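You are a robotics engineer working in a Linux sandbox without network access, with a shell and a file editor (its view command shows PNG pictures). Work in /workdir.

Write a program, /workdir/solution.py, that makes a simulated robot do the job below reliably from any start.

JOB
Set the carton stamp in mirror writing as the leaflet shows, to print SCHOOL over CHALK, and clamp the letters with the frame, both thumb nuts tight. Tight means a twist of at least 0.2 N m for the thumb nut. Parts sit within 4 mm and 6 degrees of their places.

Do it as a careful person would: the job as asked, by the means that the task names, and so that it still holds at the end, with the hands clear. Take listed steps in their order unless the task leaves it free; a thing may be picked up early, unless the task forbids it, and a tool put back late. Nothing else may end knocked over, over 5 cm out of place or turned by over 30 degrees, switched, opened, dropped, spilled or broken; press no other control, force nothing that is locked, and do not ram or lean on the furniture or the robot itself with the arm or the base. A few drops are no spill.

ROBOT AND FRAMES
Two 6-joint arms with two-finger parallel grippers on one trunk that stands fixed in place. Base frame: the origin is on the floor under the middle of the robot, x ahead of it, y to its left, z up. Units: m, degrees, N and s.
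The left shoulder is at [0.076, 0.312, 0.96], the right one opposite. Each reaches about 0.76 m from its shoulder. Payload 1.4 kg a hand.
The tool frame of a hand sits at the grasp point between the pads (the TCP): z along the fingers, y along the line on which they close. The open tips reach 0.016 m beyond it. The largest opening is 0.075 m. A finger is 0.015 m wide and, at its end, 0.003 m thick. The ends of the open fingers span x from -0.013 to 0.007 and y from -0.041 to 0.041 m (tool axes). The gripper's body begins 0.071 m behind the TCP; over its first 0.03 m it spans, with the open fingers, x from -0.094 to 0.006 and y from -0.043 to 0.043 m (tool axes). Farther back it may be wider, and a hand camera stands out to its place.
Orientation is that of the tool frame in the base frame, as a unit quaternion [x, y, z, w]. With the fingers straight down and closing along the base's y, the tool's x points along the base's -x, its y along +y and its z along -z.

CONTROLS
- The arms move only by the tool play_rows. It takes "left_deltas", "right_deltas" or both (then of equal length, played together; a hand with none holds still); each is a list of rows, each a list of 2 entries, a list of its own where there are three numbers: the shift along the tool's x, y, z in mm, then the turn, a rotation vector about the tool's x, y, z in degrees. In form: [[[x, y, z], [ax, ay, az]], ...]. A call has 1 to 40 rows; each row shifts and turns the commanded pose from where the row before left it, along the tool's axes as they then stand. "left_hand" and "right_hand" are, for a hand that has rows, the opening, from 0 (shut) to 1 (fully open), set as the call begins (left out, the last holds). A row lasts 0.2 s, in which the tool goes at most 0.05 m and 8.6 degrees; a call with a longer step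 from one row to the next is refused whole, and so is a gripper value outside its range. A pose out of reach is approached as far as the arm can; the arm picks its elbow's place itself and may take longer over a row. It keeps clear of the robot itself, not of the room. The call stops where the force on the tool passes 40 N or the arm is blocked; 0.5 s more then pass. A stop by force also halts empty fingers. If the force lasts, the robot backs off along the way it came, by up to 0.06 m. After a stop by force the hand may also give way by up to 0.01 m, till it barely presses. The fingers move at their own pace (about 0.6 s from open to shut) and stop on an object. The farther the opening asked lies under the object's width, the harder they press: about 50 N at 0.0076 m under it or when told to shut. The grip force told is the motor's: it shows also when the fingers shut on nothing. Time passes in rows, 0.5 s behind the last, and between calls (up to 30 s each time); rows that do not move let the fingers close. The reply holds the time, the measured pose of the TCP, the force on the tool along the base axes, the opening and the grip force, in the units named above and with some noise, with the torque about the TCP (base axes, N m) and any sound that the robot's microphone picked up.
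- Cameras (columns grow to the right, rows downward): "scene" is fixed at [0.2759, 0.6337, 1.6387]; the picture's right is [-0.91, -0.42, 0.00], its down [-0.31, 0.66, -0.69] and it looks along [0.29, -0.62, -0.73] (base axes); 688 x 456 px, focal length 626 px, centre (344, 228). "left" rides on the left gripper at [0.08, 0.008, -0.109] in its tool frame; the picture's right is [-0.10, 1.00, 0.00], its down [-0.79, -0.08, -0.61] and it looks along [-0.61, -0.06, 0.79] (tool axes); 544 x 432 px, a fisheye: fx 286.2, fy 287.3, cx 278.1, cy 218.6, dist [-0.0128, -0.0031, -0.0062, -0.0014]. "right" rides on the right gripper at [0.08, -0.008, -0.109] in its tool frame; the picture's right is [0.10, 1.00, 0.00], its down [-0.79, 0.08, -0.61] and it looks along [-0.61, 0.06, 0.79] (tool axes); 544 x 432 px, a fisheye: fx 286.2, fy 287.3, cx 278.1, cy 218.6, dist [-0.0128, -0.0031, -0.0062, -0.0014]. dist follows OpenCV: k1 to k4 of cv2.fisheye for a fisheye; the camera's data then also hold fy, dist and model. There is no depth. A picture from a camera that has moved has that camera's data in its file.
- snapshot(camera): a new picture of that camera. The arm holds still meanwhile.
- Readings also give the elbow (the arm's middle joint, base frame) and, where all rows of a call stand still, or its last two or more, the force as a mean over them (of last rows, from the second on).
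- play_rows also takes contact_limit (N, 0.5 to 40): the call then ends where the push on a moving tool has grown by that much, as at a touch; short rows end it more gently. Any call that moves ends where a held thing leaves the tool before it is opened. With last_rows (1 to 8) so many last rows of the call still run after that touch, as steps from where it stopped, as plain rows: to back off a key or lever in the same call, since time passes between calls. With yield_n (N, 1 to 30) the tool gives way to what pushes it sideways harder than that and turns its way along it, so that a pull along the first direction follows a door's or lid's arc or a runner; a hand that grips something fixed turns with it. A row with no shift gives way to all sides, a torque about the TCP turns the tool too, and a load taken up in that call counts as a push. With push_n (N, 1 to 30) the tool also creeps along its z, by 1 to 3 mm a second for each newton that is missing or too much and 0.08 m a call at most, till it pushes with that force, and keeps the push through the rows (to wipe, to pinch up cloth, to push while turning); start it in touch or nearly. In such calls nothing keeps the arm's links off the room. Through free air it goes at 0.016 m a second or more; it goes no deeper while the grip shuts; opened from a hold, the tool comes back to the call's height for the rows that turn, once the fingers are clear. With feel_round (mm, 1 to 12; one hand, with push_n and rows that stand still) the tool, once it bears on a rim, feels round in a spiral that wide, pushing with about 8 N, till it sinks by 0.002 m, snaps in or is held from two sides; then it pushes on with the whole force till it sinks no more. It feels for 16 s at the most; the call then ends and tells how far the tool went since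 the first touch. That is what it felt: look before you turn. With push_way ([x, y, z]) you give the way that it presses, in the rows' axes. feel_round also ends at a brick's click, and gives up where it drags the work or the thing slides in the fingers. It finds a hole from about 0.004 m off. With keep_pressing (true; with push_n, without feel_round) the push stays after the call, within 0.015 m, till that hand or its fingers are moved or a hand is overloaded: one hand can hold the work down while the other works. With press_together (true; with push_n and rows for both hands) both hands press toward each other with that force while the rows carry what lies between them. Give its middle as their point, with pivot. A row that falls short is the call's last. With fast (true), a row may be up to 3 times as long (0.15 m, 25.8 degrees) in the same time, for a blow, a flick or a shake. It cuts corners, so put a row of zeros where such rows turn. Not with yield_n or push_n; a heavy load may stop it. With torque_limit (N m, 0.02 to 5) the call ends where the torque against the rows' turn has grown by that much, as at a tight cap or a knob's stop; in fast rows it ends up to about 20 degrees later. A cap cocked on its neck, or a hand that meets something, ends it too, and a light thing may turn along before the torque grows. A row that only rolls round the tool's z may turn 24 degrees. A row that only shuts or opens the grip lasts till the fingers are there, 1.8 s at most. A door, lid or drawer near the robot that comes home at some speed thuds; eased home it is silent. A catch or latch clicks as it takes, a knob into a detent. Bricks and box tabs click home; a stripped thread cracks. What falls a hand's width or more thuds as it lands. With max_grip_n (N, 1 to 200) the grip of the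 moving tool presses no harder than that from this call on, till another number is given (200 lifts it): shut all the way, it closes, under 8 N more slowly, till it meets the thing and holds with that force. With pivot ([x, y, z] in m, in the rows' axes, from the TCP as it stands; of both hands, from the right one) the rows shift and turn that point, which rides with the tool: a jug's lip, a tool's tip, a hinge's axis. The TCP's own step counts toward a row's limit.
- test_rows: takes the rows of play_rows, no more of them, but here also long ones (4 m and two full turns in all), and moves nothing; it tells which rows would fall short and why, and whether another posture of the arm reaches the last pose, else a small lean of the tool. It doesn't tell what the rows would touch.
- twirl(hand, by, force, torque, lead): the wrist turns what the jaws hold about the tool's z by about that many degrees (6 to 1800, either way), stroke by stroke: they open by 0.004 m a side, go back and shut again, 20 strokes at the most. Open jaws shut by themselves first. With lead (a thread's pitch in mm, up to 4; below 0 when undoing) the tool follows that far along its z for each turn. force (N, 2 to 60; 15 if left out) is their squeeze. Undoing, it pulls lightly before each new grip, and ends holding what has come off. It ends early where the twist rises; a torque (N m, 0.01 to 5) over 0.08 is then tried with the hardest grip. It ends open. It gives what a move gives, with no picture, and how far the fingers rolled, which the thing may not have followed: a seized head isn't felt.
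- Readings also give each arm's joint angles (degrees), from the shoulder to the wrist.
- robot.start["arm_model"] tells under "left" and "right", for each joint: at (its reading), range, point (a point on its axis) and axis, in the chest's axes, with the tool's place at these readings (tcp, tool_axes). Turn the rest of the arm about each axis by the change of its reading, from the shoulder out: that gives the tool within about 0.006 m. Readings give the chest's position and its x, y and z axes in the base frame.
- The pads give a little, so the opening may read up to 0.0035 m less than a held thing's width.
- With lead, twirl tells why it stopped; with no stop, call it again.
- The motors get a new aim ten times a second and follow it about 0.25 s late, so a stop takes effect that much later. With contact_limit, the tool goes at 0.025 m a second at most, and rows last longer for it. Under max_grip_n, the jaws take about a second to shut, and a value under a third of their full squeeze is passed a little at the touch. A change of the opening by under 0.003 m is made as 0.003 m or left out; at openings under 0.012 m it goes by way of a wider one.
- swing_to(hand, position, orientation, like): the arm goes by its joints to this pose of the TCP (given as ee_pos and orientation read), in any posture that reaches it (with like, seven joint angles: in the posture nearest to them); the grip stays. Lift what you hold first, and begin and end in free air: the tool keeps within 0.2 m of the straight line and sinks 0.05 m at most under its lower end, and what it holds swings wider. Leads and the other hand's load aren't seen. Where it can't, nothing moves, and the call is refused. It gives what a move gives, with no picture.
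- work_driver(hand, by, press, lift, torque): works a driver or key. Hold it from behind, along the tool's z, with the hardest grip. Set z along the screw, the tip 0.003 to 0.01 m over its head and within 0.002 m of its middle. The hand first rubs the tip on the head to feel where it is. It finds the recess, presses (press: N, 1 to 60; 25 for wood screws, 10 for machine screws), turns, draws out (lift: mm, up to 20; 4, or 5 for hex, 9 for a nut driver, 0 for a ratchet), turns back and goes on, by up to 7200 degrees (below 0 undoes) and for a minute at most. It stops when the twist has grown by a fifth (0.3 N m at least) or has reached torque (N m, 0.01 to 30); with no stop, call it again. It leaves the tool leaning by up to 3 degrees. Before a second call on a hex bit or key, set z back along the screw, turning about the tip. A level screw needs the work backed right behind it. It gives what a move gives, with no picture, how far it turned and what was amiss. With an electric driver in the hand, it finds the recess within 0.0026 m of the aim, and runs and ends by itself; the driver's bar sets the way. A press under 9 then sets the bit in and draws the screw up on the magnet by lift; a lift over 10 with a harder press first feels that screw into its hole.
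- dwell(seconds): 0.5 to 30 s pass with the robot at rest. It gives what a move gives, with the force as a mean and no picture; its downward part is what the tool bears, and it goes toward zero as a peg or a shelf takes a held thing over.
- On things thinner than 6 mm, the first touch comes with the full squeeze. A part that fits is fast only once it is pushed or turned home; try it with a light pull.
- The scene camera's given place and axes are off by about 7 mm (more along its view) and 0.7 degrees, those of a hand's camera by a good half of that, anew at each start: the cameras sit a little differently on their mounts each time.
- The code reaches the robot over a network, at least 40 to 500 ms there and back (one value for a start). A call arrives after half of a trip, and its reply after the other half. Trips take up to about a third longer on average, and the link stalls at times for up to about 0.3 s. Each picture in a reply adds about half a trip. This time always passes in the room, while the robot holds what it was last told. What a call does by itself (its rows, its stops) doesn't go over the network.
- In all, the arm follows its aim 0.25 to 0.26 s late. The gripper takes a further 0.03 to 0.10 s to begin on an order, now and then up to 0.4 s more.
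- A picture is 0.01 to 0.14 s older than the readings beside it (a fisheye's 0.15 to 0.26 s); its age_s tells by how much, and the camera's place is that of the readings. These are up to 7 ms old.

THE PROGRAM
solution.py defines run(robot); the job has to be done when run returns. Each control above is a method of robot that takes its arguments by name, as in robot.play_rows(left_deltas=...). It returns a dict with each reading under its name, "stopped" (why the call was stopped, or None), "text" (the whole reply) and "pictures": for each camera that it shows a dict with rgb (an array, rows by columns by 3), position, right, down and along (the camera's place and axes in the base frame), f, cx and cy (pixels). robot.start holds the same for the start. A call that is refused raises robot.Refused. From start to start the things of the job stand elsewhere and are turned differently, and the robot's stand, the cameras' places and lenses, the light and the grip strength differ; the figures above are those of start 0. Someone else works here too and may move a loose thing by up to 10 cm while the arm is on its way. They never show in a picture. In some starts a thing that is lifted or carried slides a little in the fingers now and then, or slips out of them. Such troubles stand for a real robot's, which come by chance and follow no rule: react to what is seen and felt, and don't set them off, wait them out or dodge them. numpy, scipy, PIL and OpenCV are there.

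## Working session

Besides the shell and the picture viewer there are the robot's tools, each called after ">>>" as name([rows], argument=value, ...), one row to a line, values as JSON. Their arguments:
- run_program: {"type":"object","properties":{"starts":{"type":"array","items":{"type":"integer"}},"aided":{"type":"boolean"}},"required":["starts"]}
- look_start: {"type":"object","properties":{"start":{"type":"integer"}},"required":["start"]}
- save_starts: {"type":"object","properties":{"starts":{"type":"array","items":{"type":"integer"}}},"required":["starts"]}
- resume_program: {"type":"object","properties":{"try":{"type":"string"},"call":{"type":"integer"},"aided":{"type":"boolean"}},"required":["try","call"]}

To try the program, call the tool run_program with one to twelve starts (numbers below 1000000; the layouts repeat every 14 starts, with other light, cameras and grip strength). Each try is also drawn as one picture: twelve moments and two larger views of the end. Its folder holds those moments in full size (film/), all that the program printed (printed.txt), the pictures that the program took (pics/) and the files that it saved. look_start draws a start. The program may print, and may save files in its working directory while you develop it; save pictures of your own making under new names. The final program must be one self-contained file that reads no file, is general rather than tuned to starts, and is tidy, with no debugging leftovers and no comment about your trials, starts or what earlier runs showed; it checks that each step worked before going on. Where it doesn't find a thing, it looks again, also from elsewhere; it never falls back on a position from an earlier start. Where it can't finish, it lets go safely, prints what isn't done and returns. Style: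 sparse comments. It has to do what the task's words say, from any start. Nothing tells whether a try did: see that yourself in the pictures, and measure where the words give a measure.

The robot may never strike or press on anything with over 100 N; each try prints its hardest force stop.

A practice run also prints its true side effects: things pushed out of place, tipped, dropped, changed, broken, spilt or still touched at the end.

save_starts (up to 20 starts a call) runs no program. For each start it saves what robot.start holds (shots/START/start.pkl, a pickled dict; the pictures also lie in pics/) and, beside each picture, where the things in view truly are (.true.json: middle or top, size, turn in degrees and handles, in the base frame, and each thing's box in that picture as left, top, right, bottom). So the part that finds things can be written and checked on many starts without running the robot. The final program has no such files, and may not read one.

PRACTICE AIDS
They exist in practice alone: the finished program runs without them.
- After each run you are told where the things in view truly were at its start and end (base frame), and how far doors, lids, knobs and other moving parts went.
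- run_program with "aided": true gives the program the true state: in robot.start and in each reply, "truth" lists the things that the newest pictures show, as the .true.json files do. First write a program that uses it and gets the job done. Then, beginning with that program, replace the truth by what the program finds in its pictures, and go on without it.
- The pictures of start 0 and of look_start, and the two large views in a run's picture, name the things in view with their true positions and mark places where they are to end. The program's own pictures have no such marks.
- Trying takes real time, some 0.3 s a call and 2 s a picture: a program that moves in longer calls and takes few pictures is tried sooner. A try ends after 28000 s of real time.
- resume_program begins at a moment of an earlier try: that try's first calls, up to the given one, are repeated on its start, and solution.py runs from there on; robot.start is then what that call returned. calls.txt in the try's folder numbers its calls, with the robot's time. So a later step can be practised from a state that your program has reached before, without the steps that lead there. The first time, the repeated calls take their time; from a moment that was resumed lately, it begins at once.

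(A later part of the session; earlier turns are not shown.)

```bash
cd /workdir; ls . dev tmp runs; cat dev/kin.py dev/exp_common.py dev/cam.py
```

```text
.:
dev
pics
runs
shots
solution.py
start0
tmp

dev:
an3.py
ba0.py
ba1.py
cam.py
e2.py
e3.py
e4.py
edge.py
exp_common.py
kc.py
kin.py

runs:
002_start1
003_start0
004_start0
005_start10
005_start2
006_start10
007_start2

tmp:
a.png
b.png
ba_005_start10.pkl
ba_005_start2.pkl
c.png
leaf.png
m.py
m0.png
m1.png
m2.png
m3.png
mont.py
z.png
z.py
import numpy as np
from scipy.spatial.transform import Rotation as Rot

SIDE = {'left': 1.0, 'right': -1.0}
UPPER, FORE, KINK, WRIST, HAND, OFFSET = 0.264, np.hypot(0.245, 0.06), np.arctan2(0.06, 0.245), 0.074, 0.1663, 0.044
Q_LOW = np.radians([-148, -88, 14, -88, 2, -118])
Q_HIGH = np.radians([148, 118, 175, 88, 178, 118])

def rx(a): c, s = np.cos(a), np.sin(a); return np.array([[1, 0, 0], [0, c, -s], [0, s, c]])
def ry(a): c, s = np.cos(a), np.sin(a); return np.array([[c, 0, s], [0, 1, 0], [-s, 0, c]])
def rz(a): c, s = np.cos(a), np.sin(a); return np.array([[c, -s, 0], [s, c, 0], [0, 0, 1]])
def tf(R=None, p=(0, 0, 0)):
    T = np.eye(4)
    if R is not None: T[:3, :3] = R
    T[:3, 3] = p
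    return T
def inv(T): return tf(T[:3, :3].T, -T[:3, :3].T @ T[:3, 3])
DOWN = np.diag([-1.0, 1.0, -1.0])

def fk(side, q, frames=False):
    """q in right-arm convention"""
    T = tf(rz(q[0]), (0.06, 0.3 * SIDE[side], 0.96)); F=[T]
    T = T @ tf(ry(q[1]), (0.02, 0, 0)); F.append(T)
    T = T @ tf(ry(q[2] - np.pi / 2), (0, 0, UPPER)); F.append(T)
    T = T @ tf(ry(q[3] - np.pi / 2), (0.245, 0, 0.06)); F.append(T)
    T = T @ tf(rx(np.pi / 2 - q[4]), (0, 0, -WRIST)); F.append(T)
    T = T @ tf(rz(-q[5])); F.append(T)
    T = T @ tf(DOWN, (-OFFSET, 0, -HAND))
    return (T,F) if frames else T

def ik(side, T):
    x, z = T[:3, 0], T[:3, 2]
    w = T[:3, 3] - HAND * z - OFFSET * x - (0.06, 0.3 * SIDE[side], 0.96)
    az = np.arctan2(w[1], w[0])
    R = rz(-az) @ T[:3, :3] @ DOWN
    pitch = np.arctan2(R[0, 2], R[2, 2])
    lean = -np.arcsin(np.clip(R[1, 2], -1, 1))
    roll = np.arctan2(R[1, 0], R[1, 1])
    r, h = np.hypot(w[0], w[1]) - 0.02 + WRIST * np.sin(pitch), w[2] + WRIST * np.cos(pitch)
    d = np.hypot(r, h)
    bend = np.arccos(np.clip((d * d - UPPER ** 2 - FORE ** 2) / (2 * UPPER * FORE), -1, 1))
    shoulder = np.arctan2(r, h) - np.arctan2(FORE * np.sin(bend), UPPER + FORE * np.cos(bend))
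    elbow = bend + KINK
    return np.array([az, shoulder, elbow, pitch - shoulder - elbow + np.pi, np.pi / 2 - lean, -roll]), UPPER + FORE - d

def joints(r, side):
    q = np.radians(r[side + '_joint angles'])[[0, 1, 3, 4, 5, 6]]
    if side == 'left':
        q[0], q[4], q[5] = -q[0], np.pi - q[4], -q[5]
    return q

def pose(r, h):
    return tf(Rot.from_quat(r[h+'_orientation']).as_matrix(), r[h+'_ee_pos'])
def tool(p, yaw=0, pitch=0, roll=0):
    return tf(rz(np.radians(yaw)) @ rx(np.radians(roll)) @ ry(-np.radians(pitch)) @ DOWN, p)
import pickle, time
np.set_printoptions(precision=3,suppress=True,linewidth=150)
def rows(A,B,step=0.03,ang=6):
    rv=Rot.from_matrix(A[:3,:3].T@B[:3,:3]).as_rotvec()
    n=max(1,int(np.ceil(max(np.linalg.norm(B[:3,3]-A[:3,3])/step,np.degrees(np.linalg.norm(rv))/ang))))
    out=[];R=A[:3,:3]
    for i in range(n):
        out.append([list(map(float,R.T@(B[:3,3]-A[:3,3])/n*1000)),list(map(float,np.degrees(rv)/n))])
        R=R@Rot.from_rotvec(rv/n).as_matrix()
    return out
class X:
    def __init__(s,robot):
        s.robot=robot; s.C={h:pose(robot.start,h) for h in SIDE}; s.last=robot.start; s.log=[]
    def go(s,h,B,step=0.03,ang=6,still=0,**k):
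        q,m=ik(h,B)
        if m<0.003 or (q<Q_LOW).any() or (q>Q_HIGH).any():
            print('unreachable',B[:3,3],np.degrees(q),m); return None
        r=s.robot.play_rows(**{h+'_deltas':rows(s.C[h],B,step,ang)+[[[0,0,0],[0,0,0]]]*still},**k); s.C[h]=B; s.last=r
        M=pose(r,h)
        print(h,'goal',B[:3,3],'err mm',np.round((M[:3,3]-B[:3,3])*1000,1),'dq',np.degrees(joints(r,h)-q),r['stopped'],r[h+'_force'],r[h+'_grip_width'],r['time_s'])
        return r
    def snap(s,c):
        r=s.robot.snapshot(camera=c); s.log.append(dict(cam=c,pic=r['pictures'][c],read={k:v for k,v in s.last.items() if k not in('pictures',)},truth=r.get('truth'),cmd=dict(s.C))); return r
    def save(s): pickle.dump(s.log,open('log.pkl','wb'))
import numpy as np, cv2
from kin import *
class View:
    def __init__(s, pic):
        s.rgb = pic['rgb']; s.f = np.array([pic['f'], pic.get('fy', pic['f'])]); s.c = np.array([pic['cx'], pic['cy']])
        s.k = np.array(pic['dist']) if pic.get('model') == 'fisheye' else None
        u, _, v = np.linalg.svd(np.array([pic['right'], pic['down'], pic['along']]).T)
        s.T0 = tf(u @ v, pic['position']); s.T = s.T0.copy()
    def pix(s, P):
        if s.k is None: return P[..., :2] / P[..., 2:] * s.f + s.c
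        r = np.hypot(P[..., 0], P[..., 1]) + 1e-12; t = np.arctan2(r, P[..., 2]); t2 = t * t; k = s.k
        d = t * (1 + t2 * (k[0] + t2 * (k[1] + t2 * (k[2] + t2 * k[3]))))
        return P[..., :2] * (d / r)[..., None] * s.f + s.c
    def project(s, P, T=None):
        T = s.T if T is None else T
        return s.pix((np.asarray(P) - T[:3, 3]) @ T[:3, :3])
    def rays(s, uv):
        m = (np.asarray(uv, float) - s.c) / s.f
        if s.k is None:
            d = np.concatenate([m, np.ones_like(m[..., :1])], -1); return d / np.linalg.norm(d, axis=-1, keepdims=True)
        d = np.hypot(m[..., 0], m[..., 1]) + 1e-12; t = d.copy(); k = s.k
        for _ in range(5):
            t2 = t * t; t = d / (1 + t2 * (k[0] + t2 * (k[1] + t2 * (k[2] + t2 * k[3]))))
        return np.concatenate([m * (np.sin(t) / d)[..., None], np.cos(t)[..., None]], -1)
def nudge(T, d):
    return tf(Rot.from_rotvec(d[3:]).as_matrix() @ T[:3, :3], T[:3, 3] + d[:3])
```

```bash
cd /workdir; cat dev/edge.py dev/e4.py; cat tmp/z.py tmp/mont.py
```

```text
from cam import *
def sample(img, uv):
    sh=uv.shape[:-1]
    m=uv.reshape(-1,uv.shape[-2],2).astype(np.float32)
    return cv2.remap(img,m,None,cv2.INTER_CUBIC,borderMode=cv2.BORDER_REPLICATE).reshape(*sh,*img.shape[2:])
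def outline(poly,z,step,z0=None,trim=2.5,flip=False):
    """points, tangents, outward normals (mm)"""
    poly=np.array(poly,float);P=[];N=[]
    for a,b in zip(poly,np.roll(poly,-1,0)):
        L=np.linalg.norm(b-a);t=(b-a)/L
        yield a,b,np.array([t[1],-t[0]])*(-1 if flip else 1)
def rect(x0,x1,y0,y1): return [(x0,y0),(x1,y0),(x1,y1),(x0,y1)]
def model(g,counts=None):
    g=type('G',(),g); E=[]
    def add(poly,z,zb,kind,n,flip=False,off=(0,0),skip=(),trim=0.08):
        for i,(a,b,nr) in enumerate(outline(poly,z,0,flip=flip)):
            if i in skip: continue
            k=n[i%len(n)]
            for s in np.linspace(trim,1-trim,k):
                p=a+(b-a)*s+off
                E.append((*p,z,zb,*nr,kind))
    o=(g.hx,g.hy)
    add(rect(-g.Lx,g.Lx,-g.Ly,g.Ly),g.zr,g.zr,0,(16,22),off=o,trim=0.04)
    add(rect(g.x1,g.x2,-g.ly,g.ly),g.zr,g.zr,0,(6,20),True,o)
    add(rect(-g.x2,-g.x1,-g.ly,g.ly),g.zr,g.zr,0,(6,20),True,o)
    for s in (-1,1): add(rect(-g.ph,g.ph,s*g.ys-g.ph,s*g.ys+g.ph),g.zp,g.zp,0,(5,),off=o,trim=0.15)
    add(rect(-160,160,-350,350),751,740,1,(24,50),off=(100,0),trim=0.02)
    add(rect(g.f1,g.f2,-g.fl,g.fl),775,767,2,(5,16),True,trim=0.15)
    add(rect(-g.f2,-g.f1,-g.fl,g.fl),775,767,2,(5,16),True,trim=0.15)
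    add([(-52,-g.fL),(-g.fe,-g.fL),(-g.fe,-118),(g.fe,-118),(g.fe,-g.fL),(52,-g.fL),(52,g.fL),(g.fe,g.fL),(g.fe,118),(-g.fe,118),(-g.fe,g.fL),(-52,g.fL)],775,767,2,(4,4,4,4,4,16),trim=0.25)
    return np.array(E)
def grip_mask(v):
    g=cv2.GaussianBlur(v.rgb.astype(np.float32),(0,0),1.5)
    m=np.zeros(v.rgb.shape[:2],np.uint8)
    yy,xx=np.mgrid[:m.shape[0],:m.shape[1]]
    m[np.hypot(xx-v.c[0],yy-v.c[1])>285]=1
    m[yy>300]=1
    for s in (-1,1):
        cv2.fillPoly(m,[np.int32([(281+s*60,172),(281+s*85,172),(281+s*190,290),(281+s*190,330),(281+s*60,330)])],1)
    return m
def points(E,org,T):
    P=E[:,:3].copy(); P[:,:2]+=org; N=np.c_[E[:,4:6],np.zeros(len(E))]
    facing=((T[:3,3]*1000-P)*N).sum(1)>0
    P[facing,2]=E[facing,3]
    return P/1000,N,facing
def search(v,E,org,T,R):
    P,N,facing=points(E,org,T)
    uv=v.project(P,T); t=v.project(P+np.cross(N,(0,0,1))*1e-4,T)-uv; t/=np.linalg.norm(t,axis=1,keepdims=True)
    n=np.c_[t[:,1],-t[:,0]]; o=v.project(P+N*1e-4,T)-uv; n*=np.sign((n*o).sum(1))[:,None]
    s=np.arange(-R-1,R+1.01,0.5)
    prof=sum(sample(v.lin,uv[:,None]+n[:,None]*s[None,:,None]+t[:,None]*k) for k in(-1.5,0,1.5))/3
    f=np.where((E[:,6]==0)[:,None],prof[...,2],np.where((E[:,6]==1)[:,None],prof[...,0]-prof[...,2],-(prof[...,0]+prof[...,1])/2))
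    d=f[:,:-2]-f[:,2:]; s=s[1:-1]
    k=np.argmax((d*np.exp(-0.5*(s/(R*0.9))**2))[:,1:-1],1)+1; i=np.arange(len(k))
    a,b,c=d[i,k-1],d[i,k],d[i,k+1]
    off=s[k]+0.25*np.clip((a-c)/(a-2*b+c-1e-6),-2,2)
    q=np.round(uv).astype(int); ok=(q[:,0]>3)&(q[:,1]>3)&(q[:,0]<v.rgb.shape[1]-4)&(q[:,1]<v.rgb.shape[0]-4)
    ok[ok]&=v.mask[q[ok,1],q[ok,0]]==0
    ok&=(b>6)&(b>=a)&(b>=c)&~(facing&(E[:,6]==1))
    return uv+n*off[:,None],n,ok
def track(v,E,org,T,Rs=(12,8,5,3,2.5)):
    for R in Rs:
        m,n,ok=search(v,E,org,T,R)
        P,_,_=points(E,org,T); P,m,n=P[ok],m[ok],n[ok]
        for it in range(6):
            r=((v.project(P,T)-m)*n).sum(1)
            J=np.array([((v.project(P,nudge(T,d*1e-5))-m)*n).sum(1)-r for d in np.eye(6)]).T/1e-5
            w=1/(1+(r/max(0.5,R*0.4*0.75**it))**2)
            T=nudge(T,-np.linalg.solve((J.T*w)@J+np.eye(6)*100,(J.T*w)@r))
    return T,r,ok
def prep(v):
    v.lin=cv2.GaussianBlur(v.rgb.astype(np.float32),(0,0),0.6); v.mask=grip_mask(v); return v
def draw(v,E,org,T,ok=None,s=2):
    im=cv2.resize(v.rgb[:,:,::-1],None,fx=s,fy=s,interpolation=cv2.INTER_CUBIC)
    for i,u in enumerate(v.project(points(E,org,T)[0],T)):
        cv2.circle(im,tuple(np.int32((u+.5)*s*16-8).tolist()),20,(0,255,0) if ok is None or ok[i] else (0,0,255),-1,cv2.LINE_AA,4)
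    return im
def seq(x,h,poses,**k):
    out=[];C=x.C[h]
    for B in poses: out+=rows(C,B,0.05,8.5); C=B
    r=x.robot.play_rows(**{h+'_deltas':out},**k); x.C[h]=C; x.last=r; return r
def run(robot):
    x=X(robot)
    H=np.array([0.555,-0.17,0])
    h='right'
    x.go(h,tool(H+[-0.1,-0.2,0.95],0,10))
    B=tool(H+[0,-0.02,0.87],90,25)
    x.go(h,B,still=1); q0=ik(h,B)[0]
    rng=np.random.default_rng(0)
    f=np.radians([0.4,-1.2,1.2,-0.8,0.6,0.6])
    for amp,n,rep in [(0,1,1),(1.5,8,1),(2.5,10,1),(4,12,1),(1.5,6,2),(2.2,8,2)]:
        E=[]
        for i in range(8):
            d=rng.normal(size=3); d*=0.012/np.linalg.norm(d)
            seq(x,h,[tf(B[:3,:3],B[:3,3]+d)])
            P=[B]
            for k in range(n):
                P+=[fk(h,q0+f*amp*(1-k/n)*(-1)**k)]*rep
            r=seq(x,h,P+[B,B])
            M=pose(r,h); E.append(np.r_[(M-B)[:3,3]*1000,np.degrees(ik(h,M)[0]-q0)])
        print('DITHER',amp,n,rep,'mean',np.mean(E,0),'std',np.std(E,0))
    x.go(h,tool(H+[-0.1,-0.2,0.95],0,10))
    x.go('left',tool([0.40,0.10,1.0],-60,0),left_hand=1.0,still=2)
    for yaw,pitch,roll,o in [(50,70,0,1.0),(50,70,0,0.3),(50,70,0,0.0),(50,70,85,0.0),(50,70,85,0.6),(50,70,-85,0.6)]:
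        T=tool([0.42,0.06,0.88],yaw,pitch)@tf(rz(np.radians(roll)))
        r=x.go('right',T,right_hand=o,still=3)
        if r: print([l for l in r['text'].split('\n') if 'short' in l or 'clear' in l])
        x.snap('left'); x.snap('right')
    x.save()
import sys,cv2
f,x0,y0,x1,y1,s=sys.argv[1],*map(int,sys.argv[2:7])
im=cv2.imread(f)[y0:y1,x0:x1]
cv2.imwrite(sys.argv[7] if len(sys.argv)>7 else 'tmp/z.png',cv2.resize(im,None,fx=s,fy=s,interpolation=cv2.INTER_CUBIC))
import sys,cv2,numpy as np
out,cols,scale=sys.argv[1],int(sys.argv[2]),float(sys.argv[3])
ims=[]
for f in sys.argv[4:]:
    im=cv2.imread(f); im=cv2.resize(im,None,fx=scale,fy=scale,interpolation=cv2.INTER_CUBIC if scale>1 else cv2.INTER_AREA)
    cv2.putText(im,f.split('/')[-1][:-4],(5,16),0,0.5,(0,255,255),1); ims.append(im)
H=max(i.shape[0] for i in ims);W=max(i.shape[1] for i in ims)
ims=[cv2.copyMakeBorder(i,0,H-i.shape[0],0,W-i.shape[1],0) for i in ims]
while len(ims)%cols: ims.append(np.zeros_like(ims[0]))
cv2.imwrite(out,np.vstack([np.hstack(ims[i:i+cols]) for i in range(0,len(ims),cols)]))
```

View /workdir/start0/pics/000_scene.png

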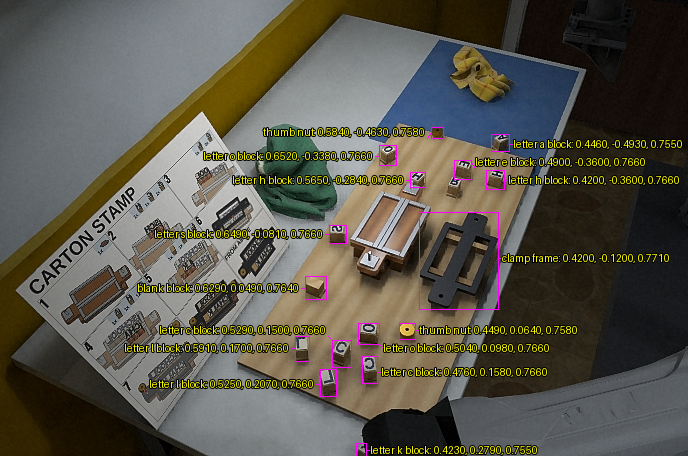

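```bash
cd /workdir; ls runs/007_start2/pics runs/005_start2/pics | head -80; python tmp/mont.py tmp/a.png 3 0.9 runs/005_start2/pics/*00[2-9]_right.png runs/005_start2/pics/*010_right.png 2>&1 | tail -1; cat shots/0/pics/000_scene.true.json | head -c 1500
```

```text
runs/005_start2/pics:
000_left.json
000_left.png
000_right.json
000_right.png
000_scene.json
000_scene.png
002_right.json
002_right.png
004_right.json
004_right.png
007_right.json
007_right.png
009_right.json
009_right.png
011_right.json
011_right.png
014_right.json
014_right.png
016_right.json
016_right.png
018_right.json
018_right.png
021_right.json
021_right.png
023_right.json
023_right.png
025_right.json
025_right.png
028_right.json
028_right.png
030_right.json
030_right.png
033_right.json
033_right.png
035_right.json
035_right.png
037_right.json
037_right.png
040_right.json
040_right.png
043_right.json
043_right.png
045_right.json
045_right.png
048_right.json
048_right.png
052_left.json
052_left.png
054_scene.json
054_scene.png

runs/007_start2/pics:
000_left.json
000_left.png
000_right.json
000_right.png
000_scene.json
000_scene.png
128_left.json
128_left.png
129_right.json
129_right.png
131_left.json
131_left.png
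132_right.json
132_right.png
134_left.json
134_left.png
135_right.json
135_right.png
137_left.json
137_left.png
138_right.json
138_right.png
141_left.json
141_left.png
142_right.json
142_right.png
144_left.json

{"time_s": 0.0, "things": [{"name": "letter s block", "centre": [0.649, -0.081, 0.766], "size": [0.02, 0.032, 0.031], "yaw": -67.0, "tilt": 0, "foot_top_z": [0.751, 0.782], "box": [329, 225, 346, 243]}, {"name": "letter c block", "centre": [0.529, 0.15, 0.766], "size": [0.02, 0.032, 0.031], "yaw": 1.0, "tilt": 0, "foot_top_z": [0.751, 0.782], "box": [332, 340, 351, 367]}, {"name": "letter h block", "centre": [0.565, -0.284, 0.766], "size": [0.02, 0.032, 0.031], "yaw": -12.0, "tilt": 0, "foot_top_z": [0.751, 0.782], "box": [410, 172, 425, 187]}, {"name": "letter o block", "centre": [0.504, 0.098, 0.766], "size": [0.02, 0.032, 0.031], "yaw": -75.0, "tilt": 0, "foot_top_z": [0.751, 0.782], "box": [358, 323, 379, 344]}, {"name": "letter o block", "centre": [0.652, -0.338, 0.766], "size": [0.02, 0.032, 0.031], "yaw": -26.0, "tilt": 0, "foot_top_z": [0.751, 0.782], "box": [379, 145, 396, 165]}, {"name": "letter l block", "centre": [0.591, 0.17, 0.766], "size": [0.02, 0.032, 0.031], "yaw": 32.0, "tilt": 0, "foot_top_z": [0.751, 0.782], "box": [295, 336, 309, 361]}, {"name": "letter c block", "centre": [0.476, 0.158, 0.766], "size": [0.02, 0.032, 0.031], "yaw": -147.0, "tilt": 0, "foot_top_z": [0.751, 0.782], "box": [362, 356, 377, 383]}, {"name": "letter h block", "centre": [0.42, -0.36, 0.766], "size": [0.02, 0.032, 0.031], "yaw": -90.0, "tilt": 0, "foot_top_z": [0.751, 0.782], "box": [486, 170, 504, 189]}, {"name": "letter a block", "centre": [0.446, -0.493, 0.755], "size": [0.02,
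```

View /workdir/tmp/leaf.png

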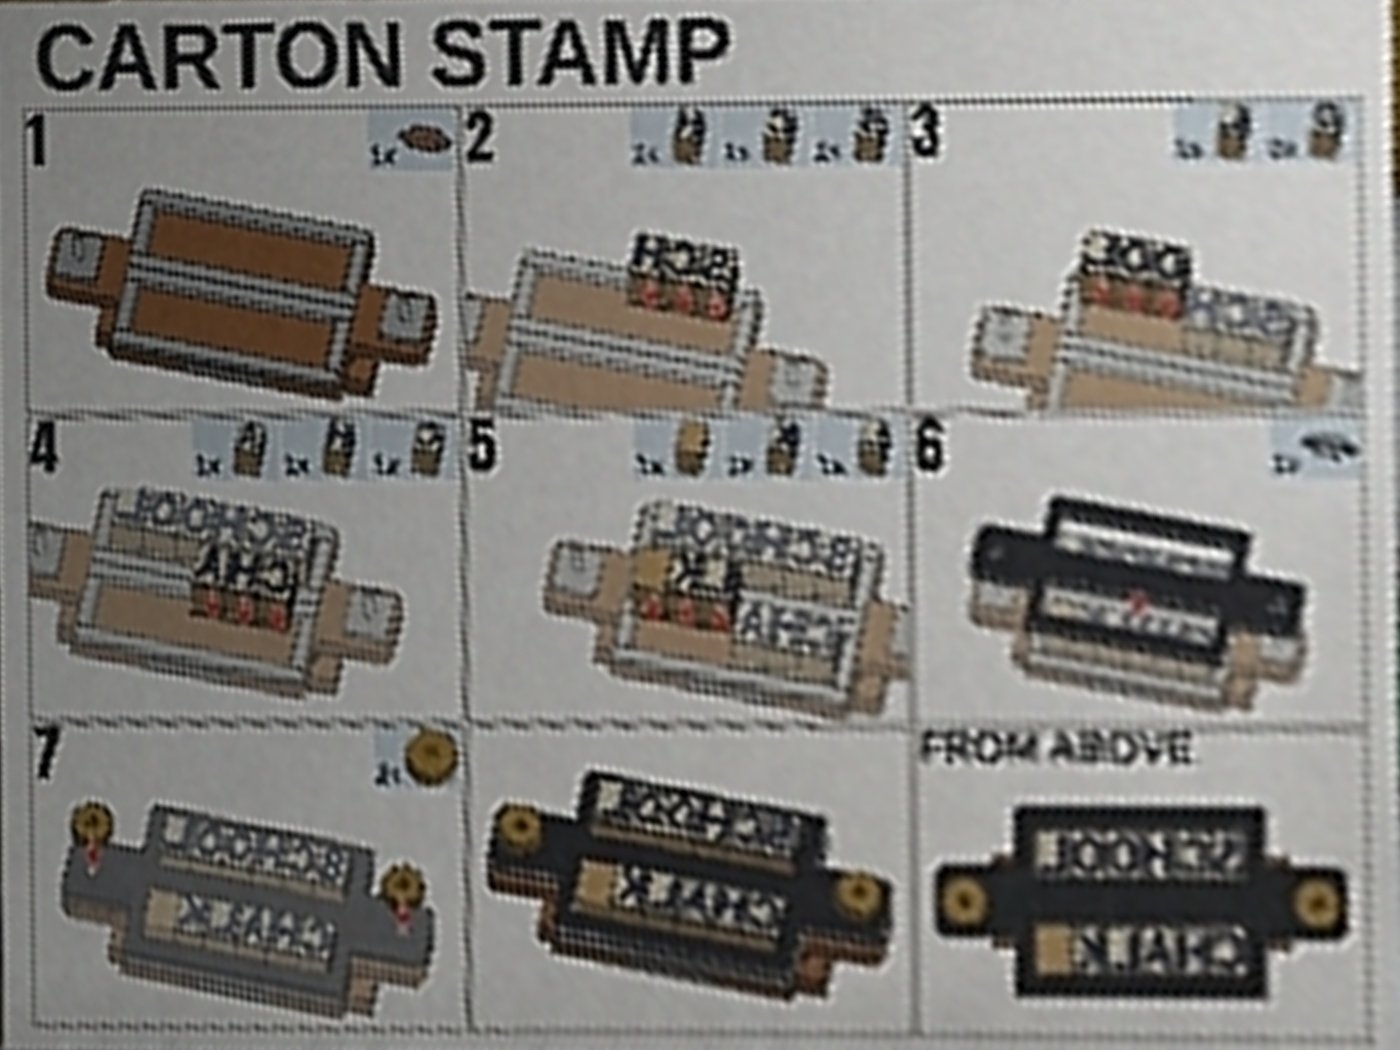

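```bash
cd /workdir; python tmp/mont.py tmp/a.png 3 1.0 runs/005_start2/pics/0{02,07,11,16,21,25,30,37,45}_right.png; ls runs/007_start2/pics/*.png; python tmp/mont.py tmp/b.png 3 1.0 runs/007_start2/pics/1*_right.png
```

```text
runs/007_start2/pics/000_left.png
runs/007_start2/pics/000_right.png
runs/007_start2/pics/000_scene.png
runs/007_start2/pics/128_left.png
runs/007_start2/pics/129_right.png
runs/007_start2/pics/131_left.png
runs/007_start2/pics/132_right.png
runs/007_start2/pics/134_left.png
runs/007_start2/pics/135_right.png
runs/007_start2/pics/137_left.png
runs/007_start2/pics/138_right.png
runs/007_start2/pics/141_left.png
runs/007_start2/pics/142_right.png
runs/007_start2/pics/144_left.png
runs/007_start2/pics/145_right.png
```

View /workdir/tmp/a.png

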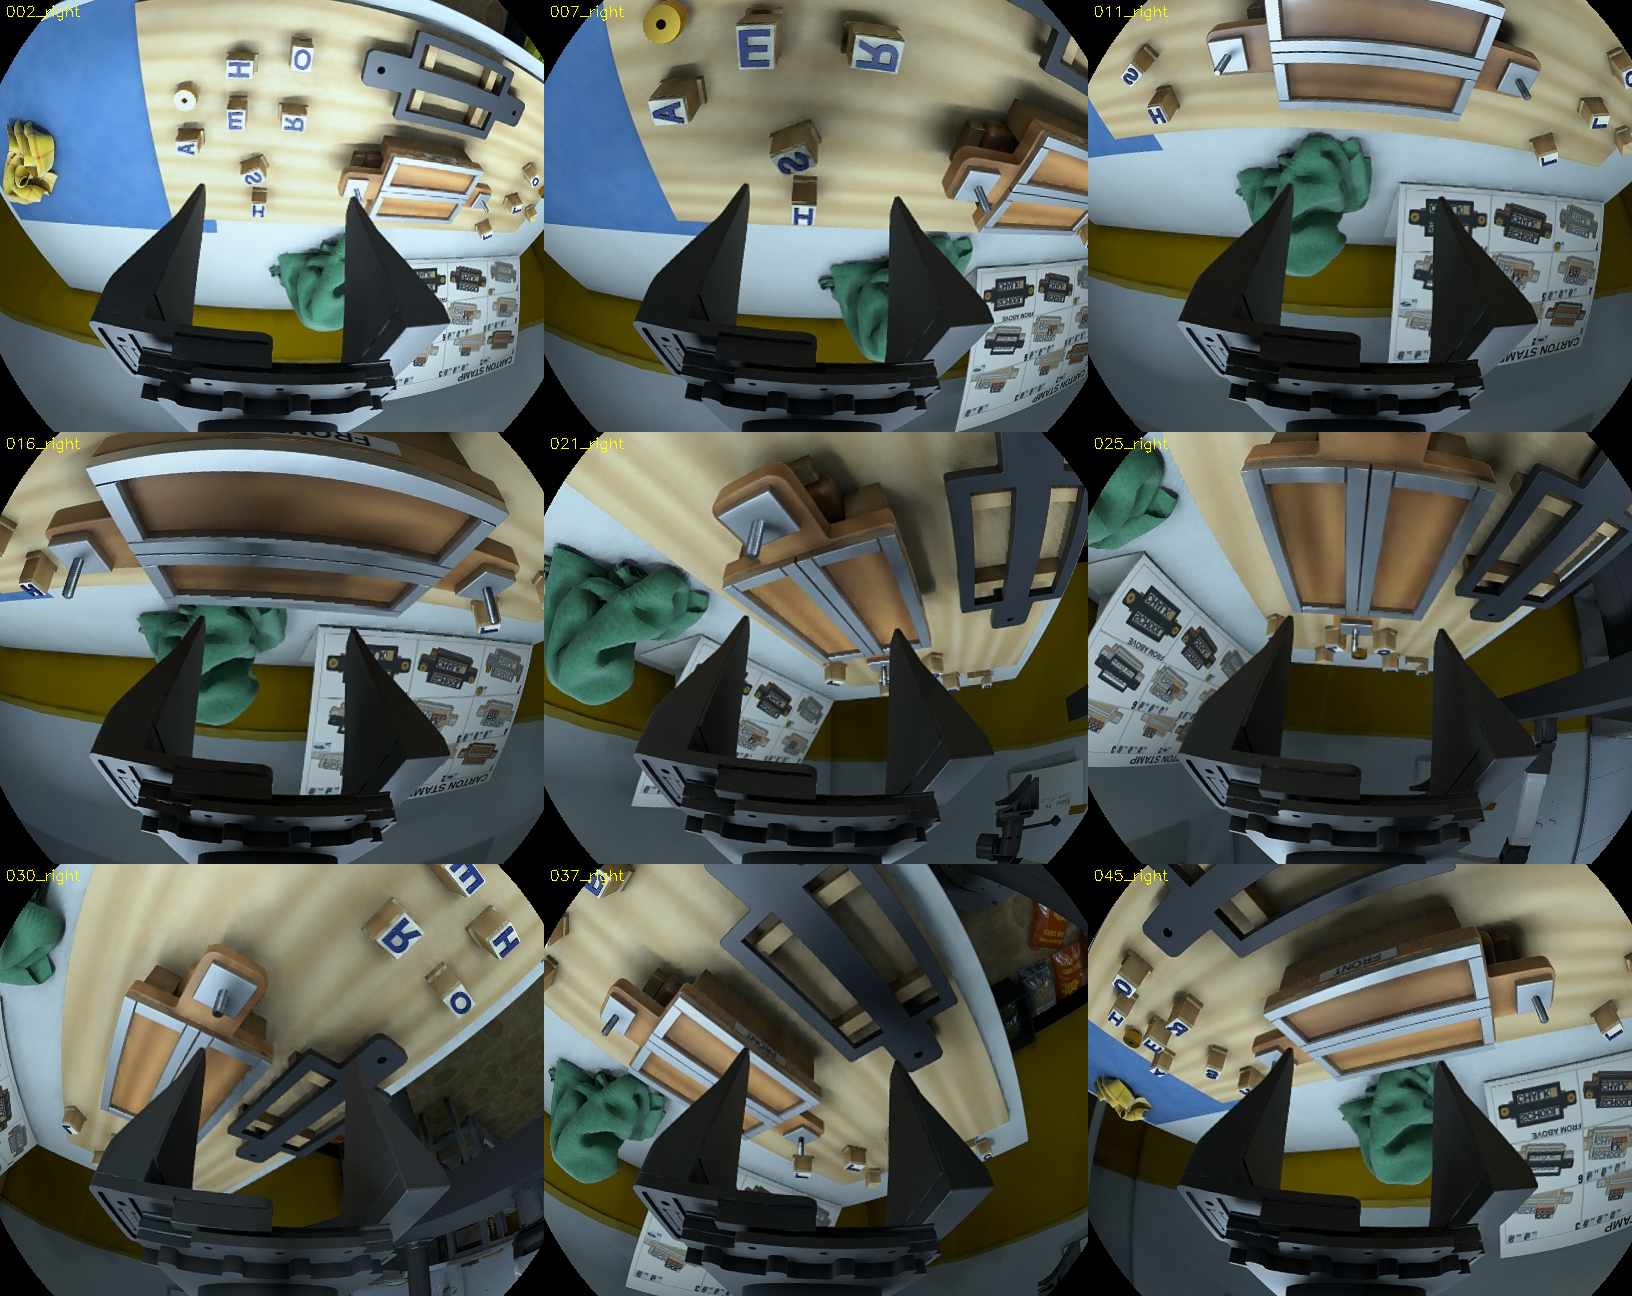

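View /workdir/tmp/b.png

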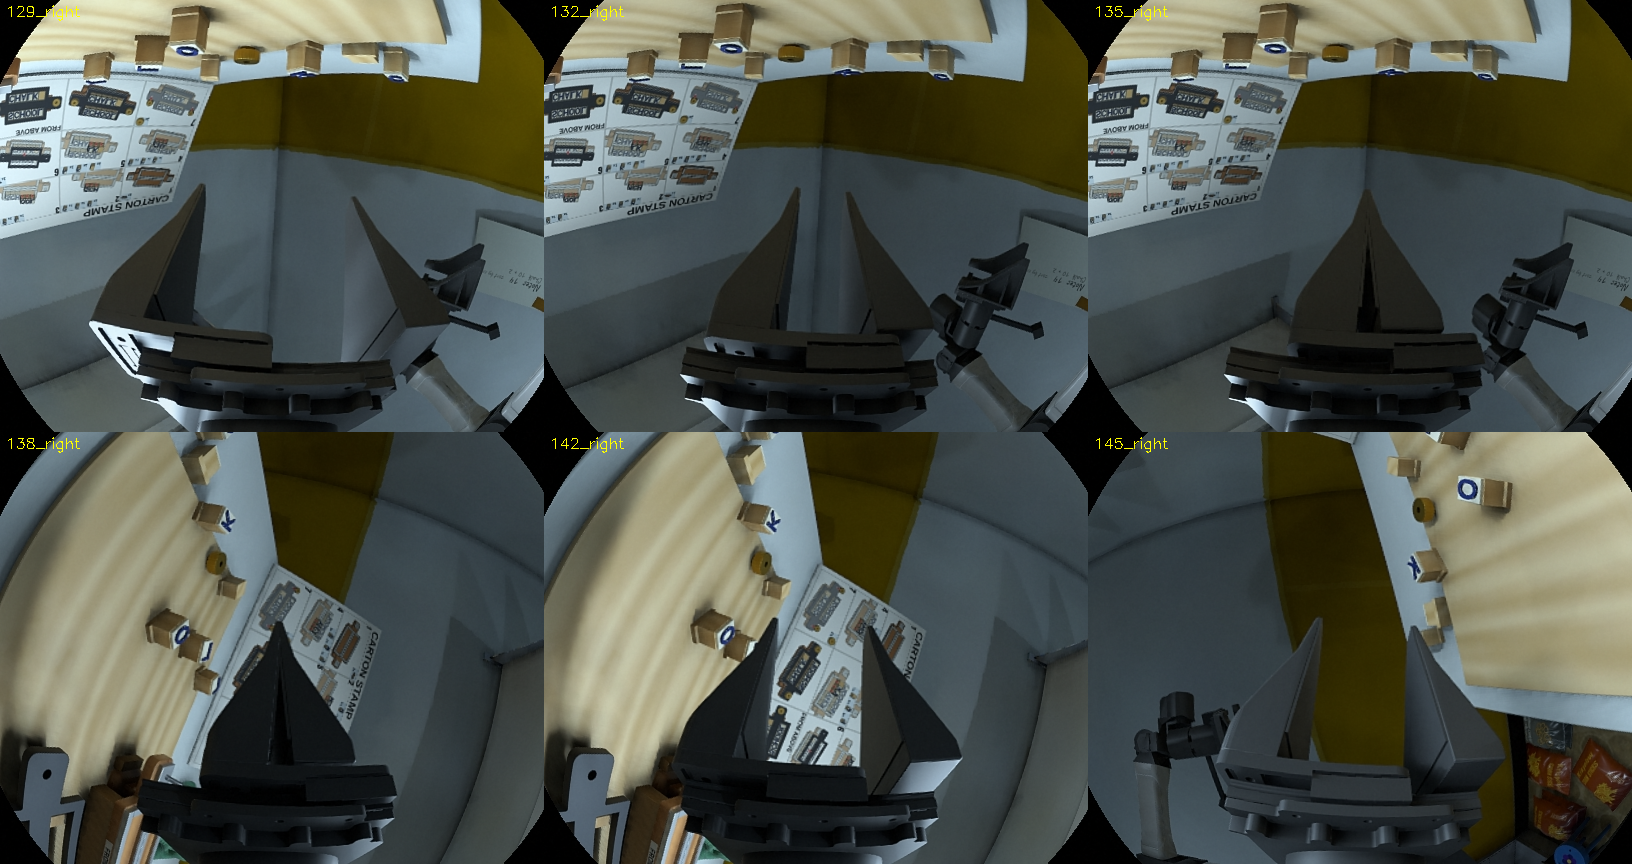

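```bash
cd /workdir; python tmp/z.py runs/005_start2/pics/007_right.png 80 0 400 240 4 tmp/a.png; python tmp/z.py runs/007_start2/pics/129_right.png 70 0 430 100 4 tmp/b.png; cat dev/ba1.py | head -60
```

```text
from edge import *
import pickle,sys
from scipy.optimize import least_squares
np.set_printoptions(precision=2,suppress=True,linewidth=150)
G=dict(hx=135.,hy=0,zr=802,Lx=51,Ly=70,x1=9.5,x2=42.5,ly=61.6,ys=102,ph=13,zp=802,f1=12,f2=40,fl=62,fL=74,fe=18)
run=sys.argv[1]
log=pickle.load(open(f'../runs/{run}/log.pkl','rb'))
org=np.array([t['centre'] for t in log[0]['truth'] if t['name']=='clamp frame'][0][:2])*1000
log=[l for l in log if l['cam']!='scene']
V=[prep(View(l['pic'])) for l in log]
E=model(G)
for v,l in zip(V,log):
    best=None
    for k in range(12):
        rng=np.random.default_rng(k)
        T,r,ok=track(v,E,org,nudge(v.T0,rng.normal(size=6)*[.005,.005,.005,.02,.02,.02]*(k>0)))
        sc=(abs(r)<0.8).sum()
        if best is None or sc>best[0]: best=(sc,T,ok)
    v.T=best[1]; v.ok=best[2]; print(best[0],best[2].sum(),end='; ')
for it in range(2):
    E=model(G); obs=[search(v,E,org,v.T,2.5) for v in V]
    def res(x):
        E=model(dict(zip(G,x[:len(G)]))); out=[]
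        for i,(v,(m,n,ok)) in enumerate(zip(V,obs)):
            T=nudge(v.T,x[len(G)+6*i:len(G)+6*i+6]*1e-3)
            out.append(((v.project(points(E,org,v.T)[0],T)-m)*n).sum(1)[ok])
        return np.concatenate(out)
    r=least_squares(res,np.r_[list(G.values()),np.zeros(6*len(V))],loss='cauchy',f_scale=0.4,max_nfev=8)
    G=dict(zip(G,r.x[:len(G)]))
    for i,v in enumerate(V): v.T=nudge(v.T,r.x[len(G)+6*i:len(G)+6*i+6]*1e-3)
    print(np.median(abs(r.fun)),{k:round(float(x),2) for k,x in G.items()})
for v,l in zip(V,log):
    Tt=pose(l['read'],l['cam']); D=v.T@inv(v.T0)
    print(l['cam'],np.degrees(joints(l['read'],l['cam'])),'cam',(v.T-v.T0)[:3,3]*1000,'rot',Rot.from_matrix(D[:3,:3]).as_rotvec(degrees=True),'tcp',(D@Tt-Tt)[:3,3]*1000)
    l['Ttrue']=v.T
pickle.dump(log,open(f'../tmp/ba_{run}.pkl','wb'))
E=model(G)
cv2.imwrite('../tmp/a.png',np.vstack([np.hstack([draw(V[i],E,org,V[i].T,search(V[i],E,org,V[i].T,2.5)[2]) for i in p]) for p in ((0,5),(11,16))]))
```

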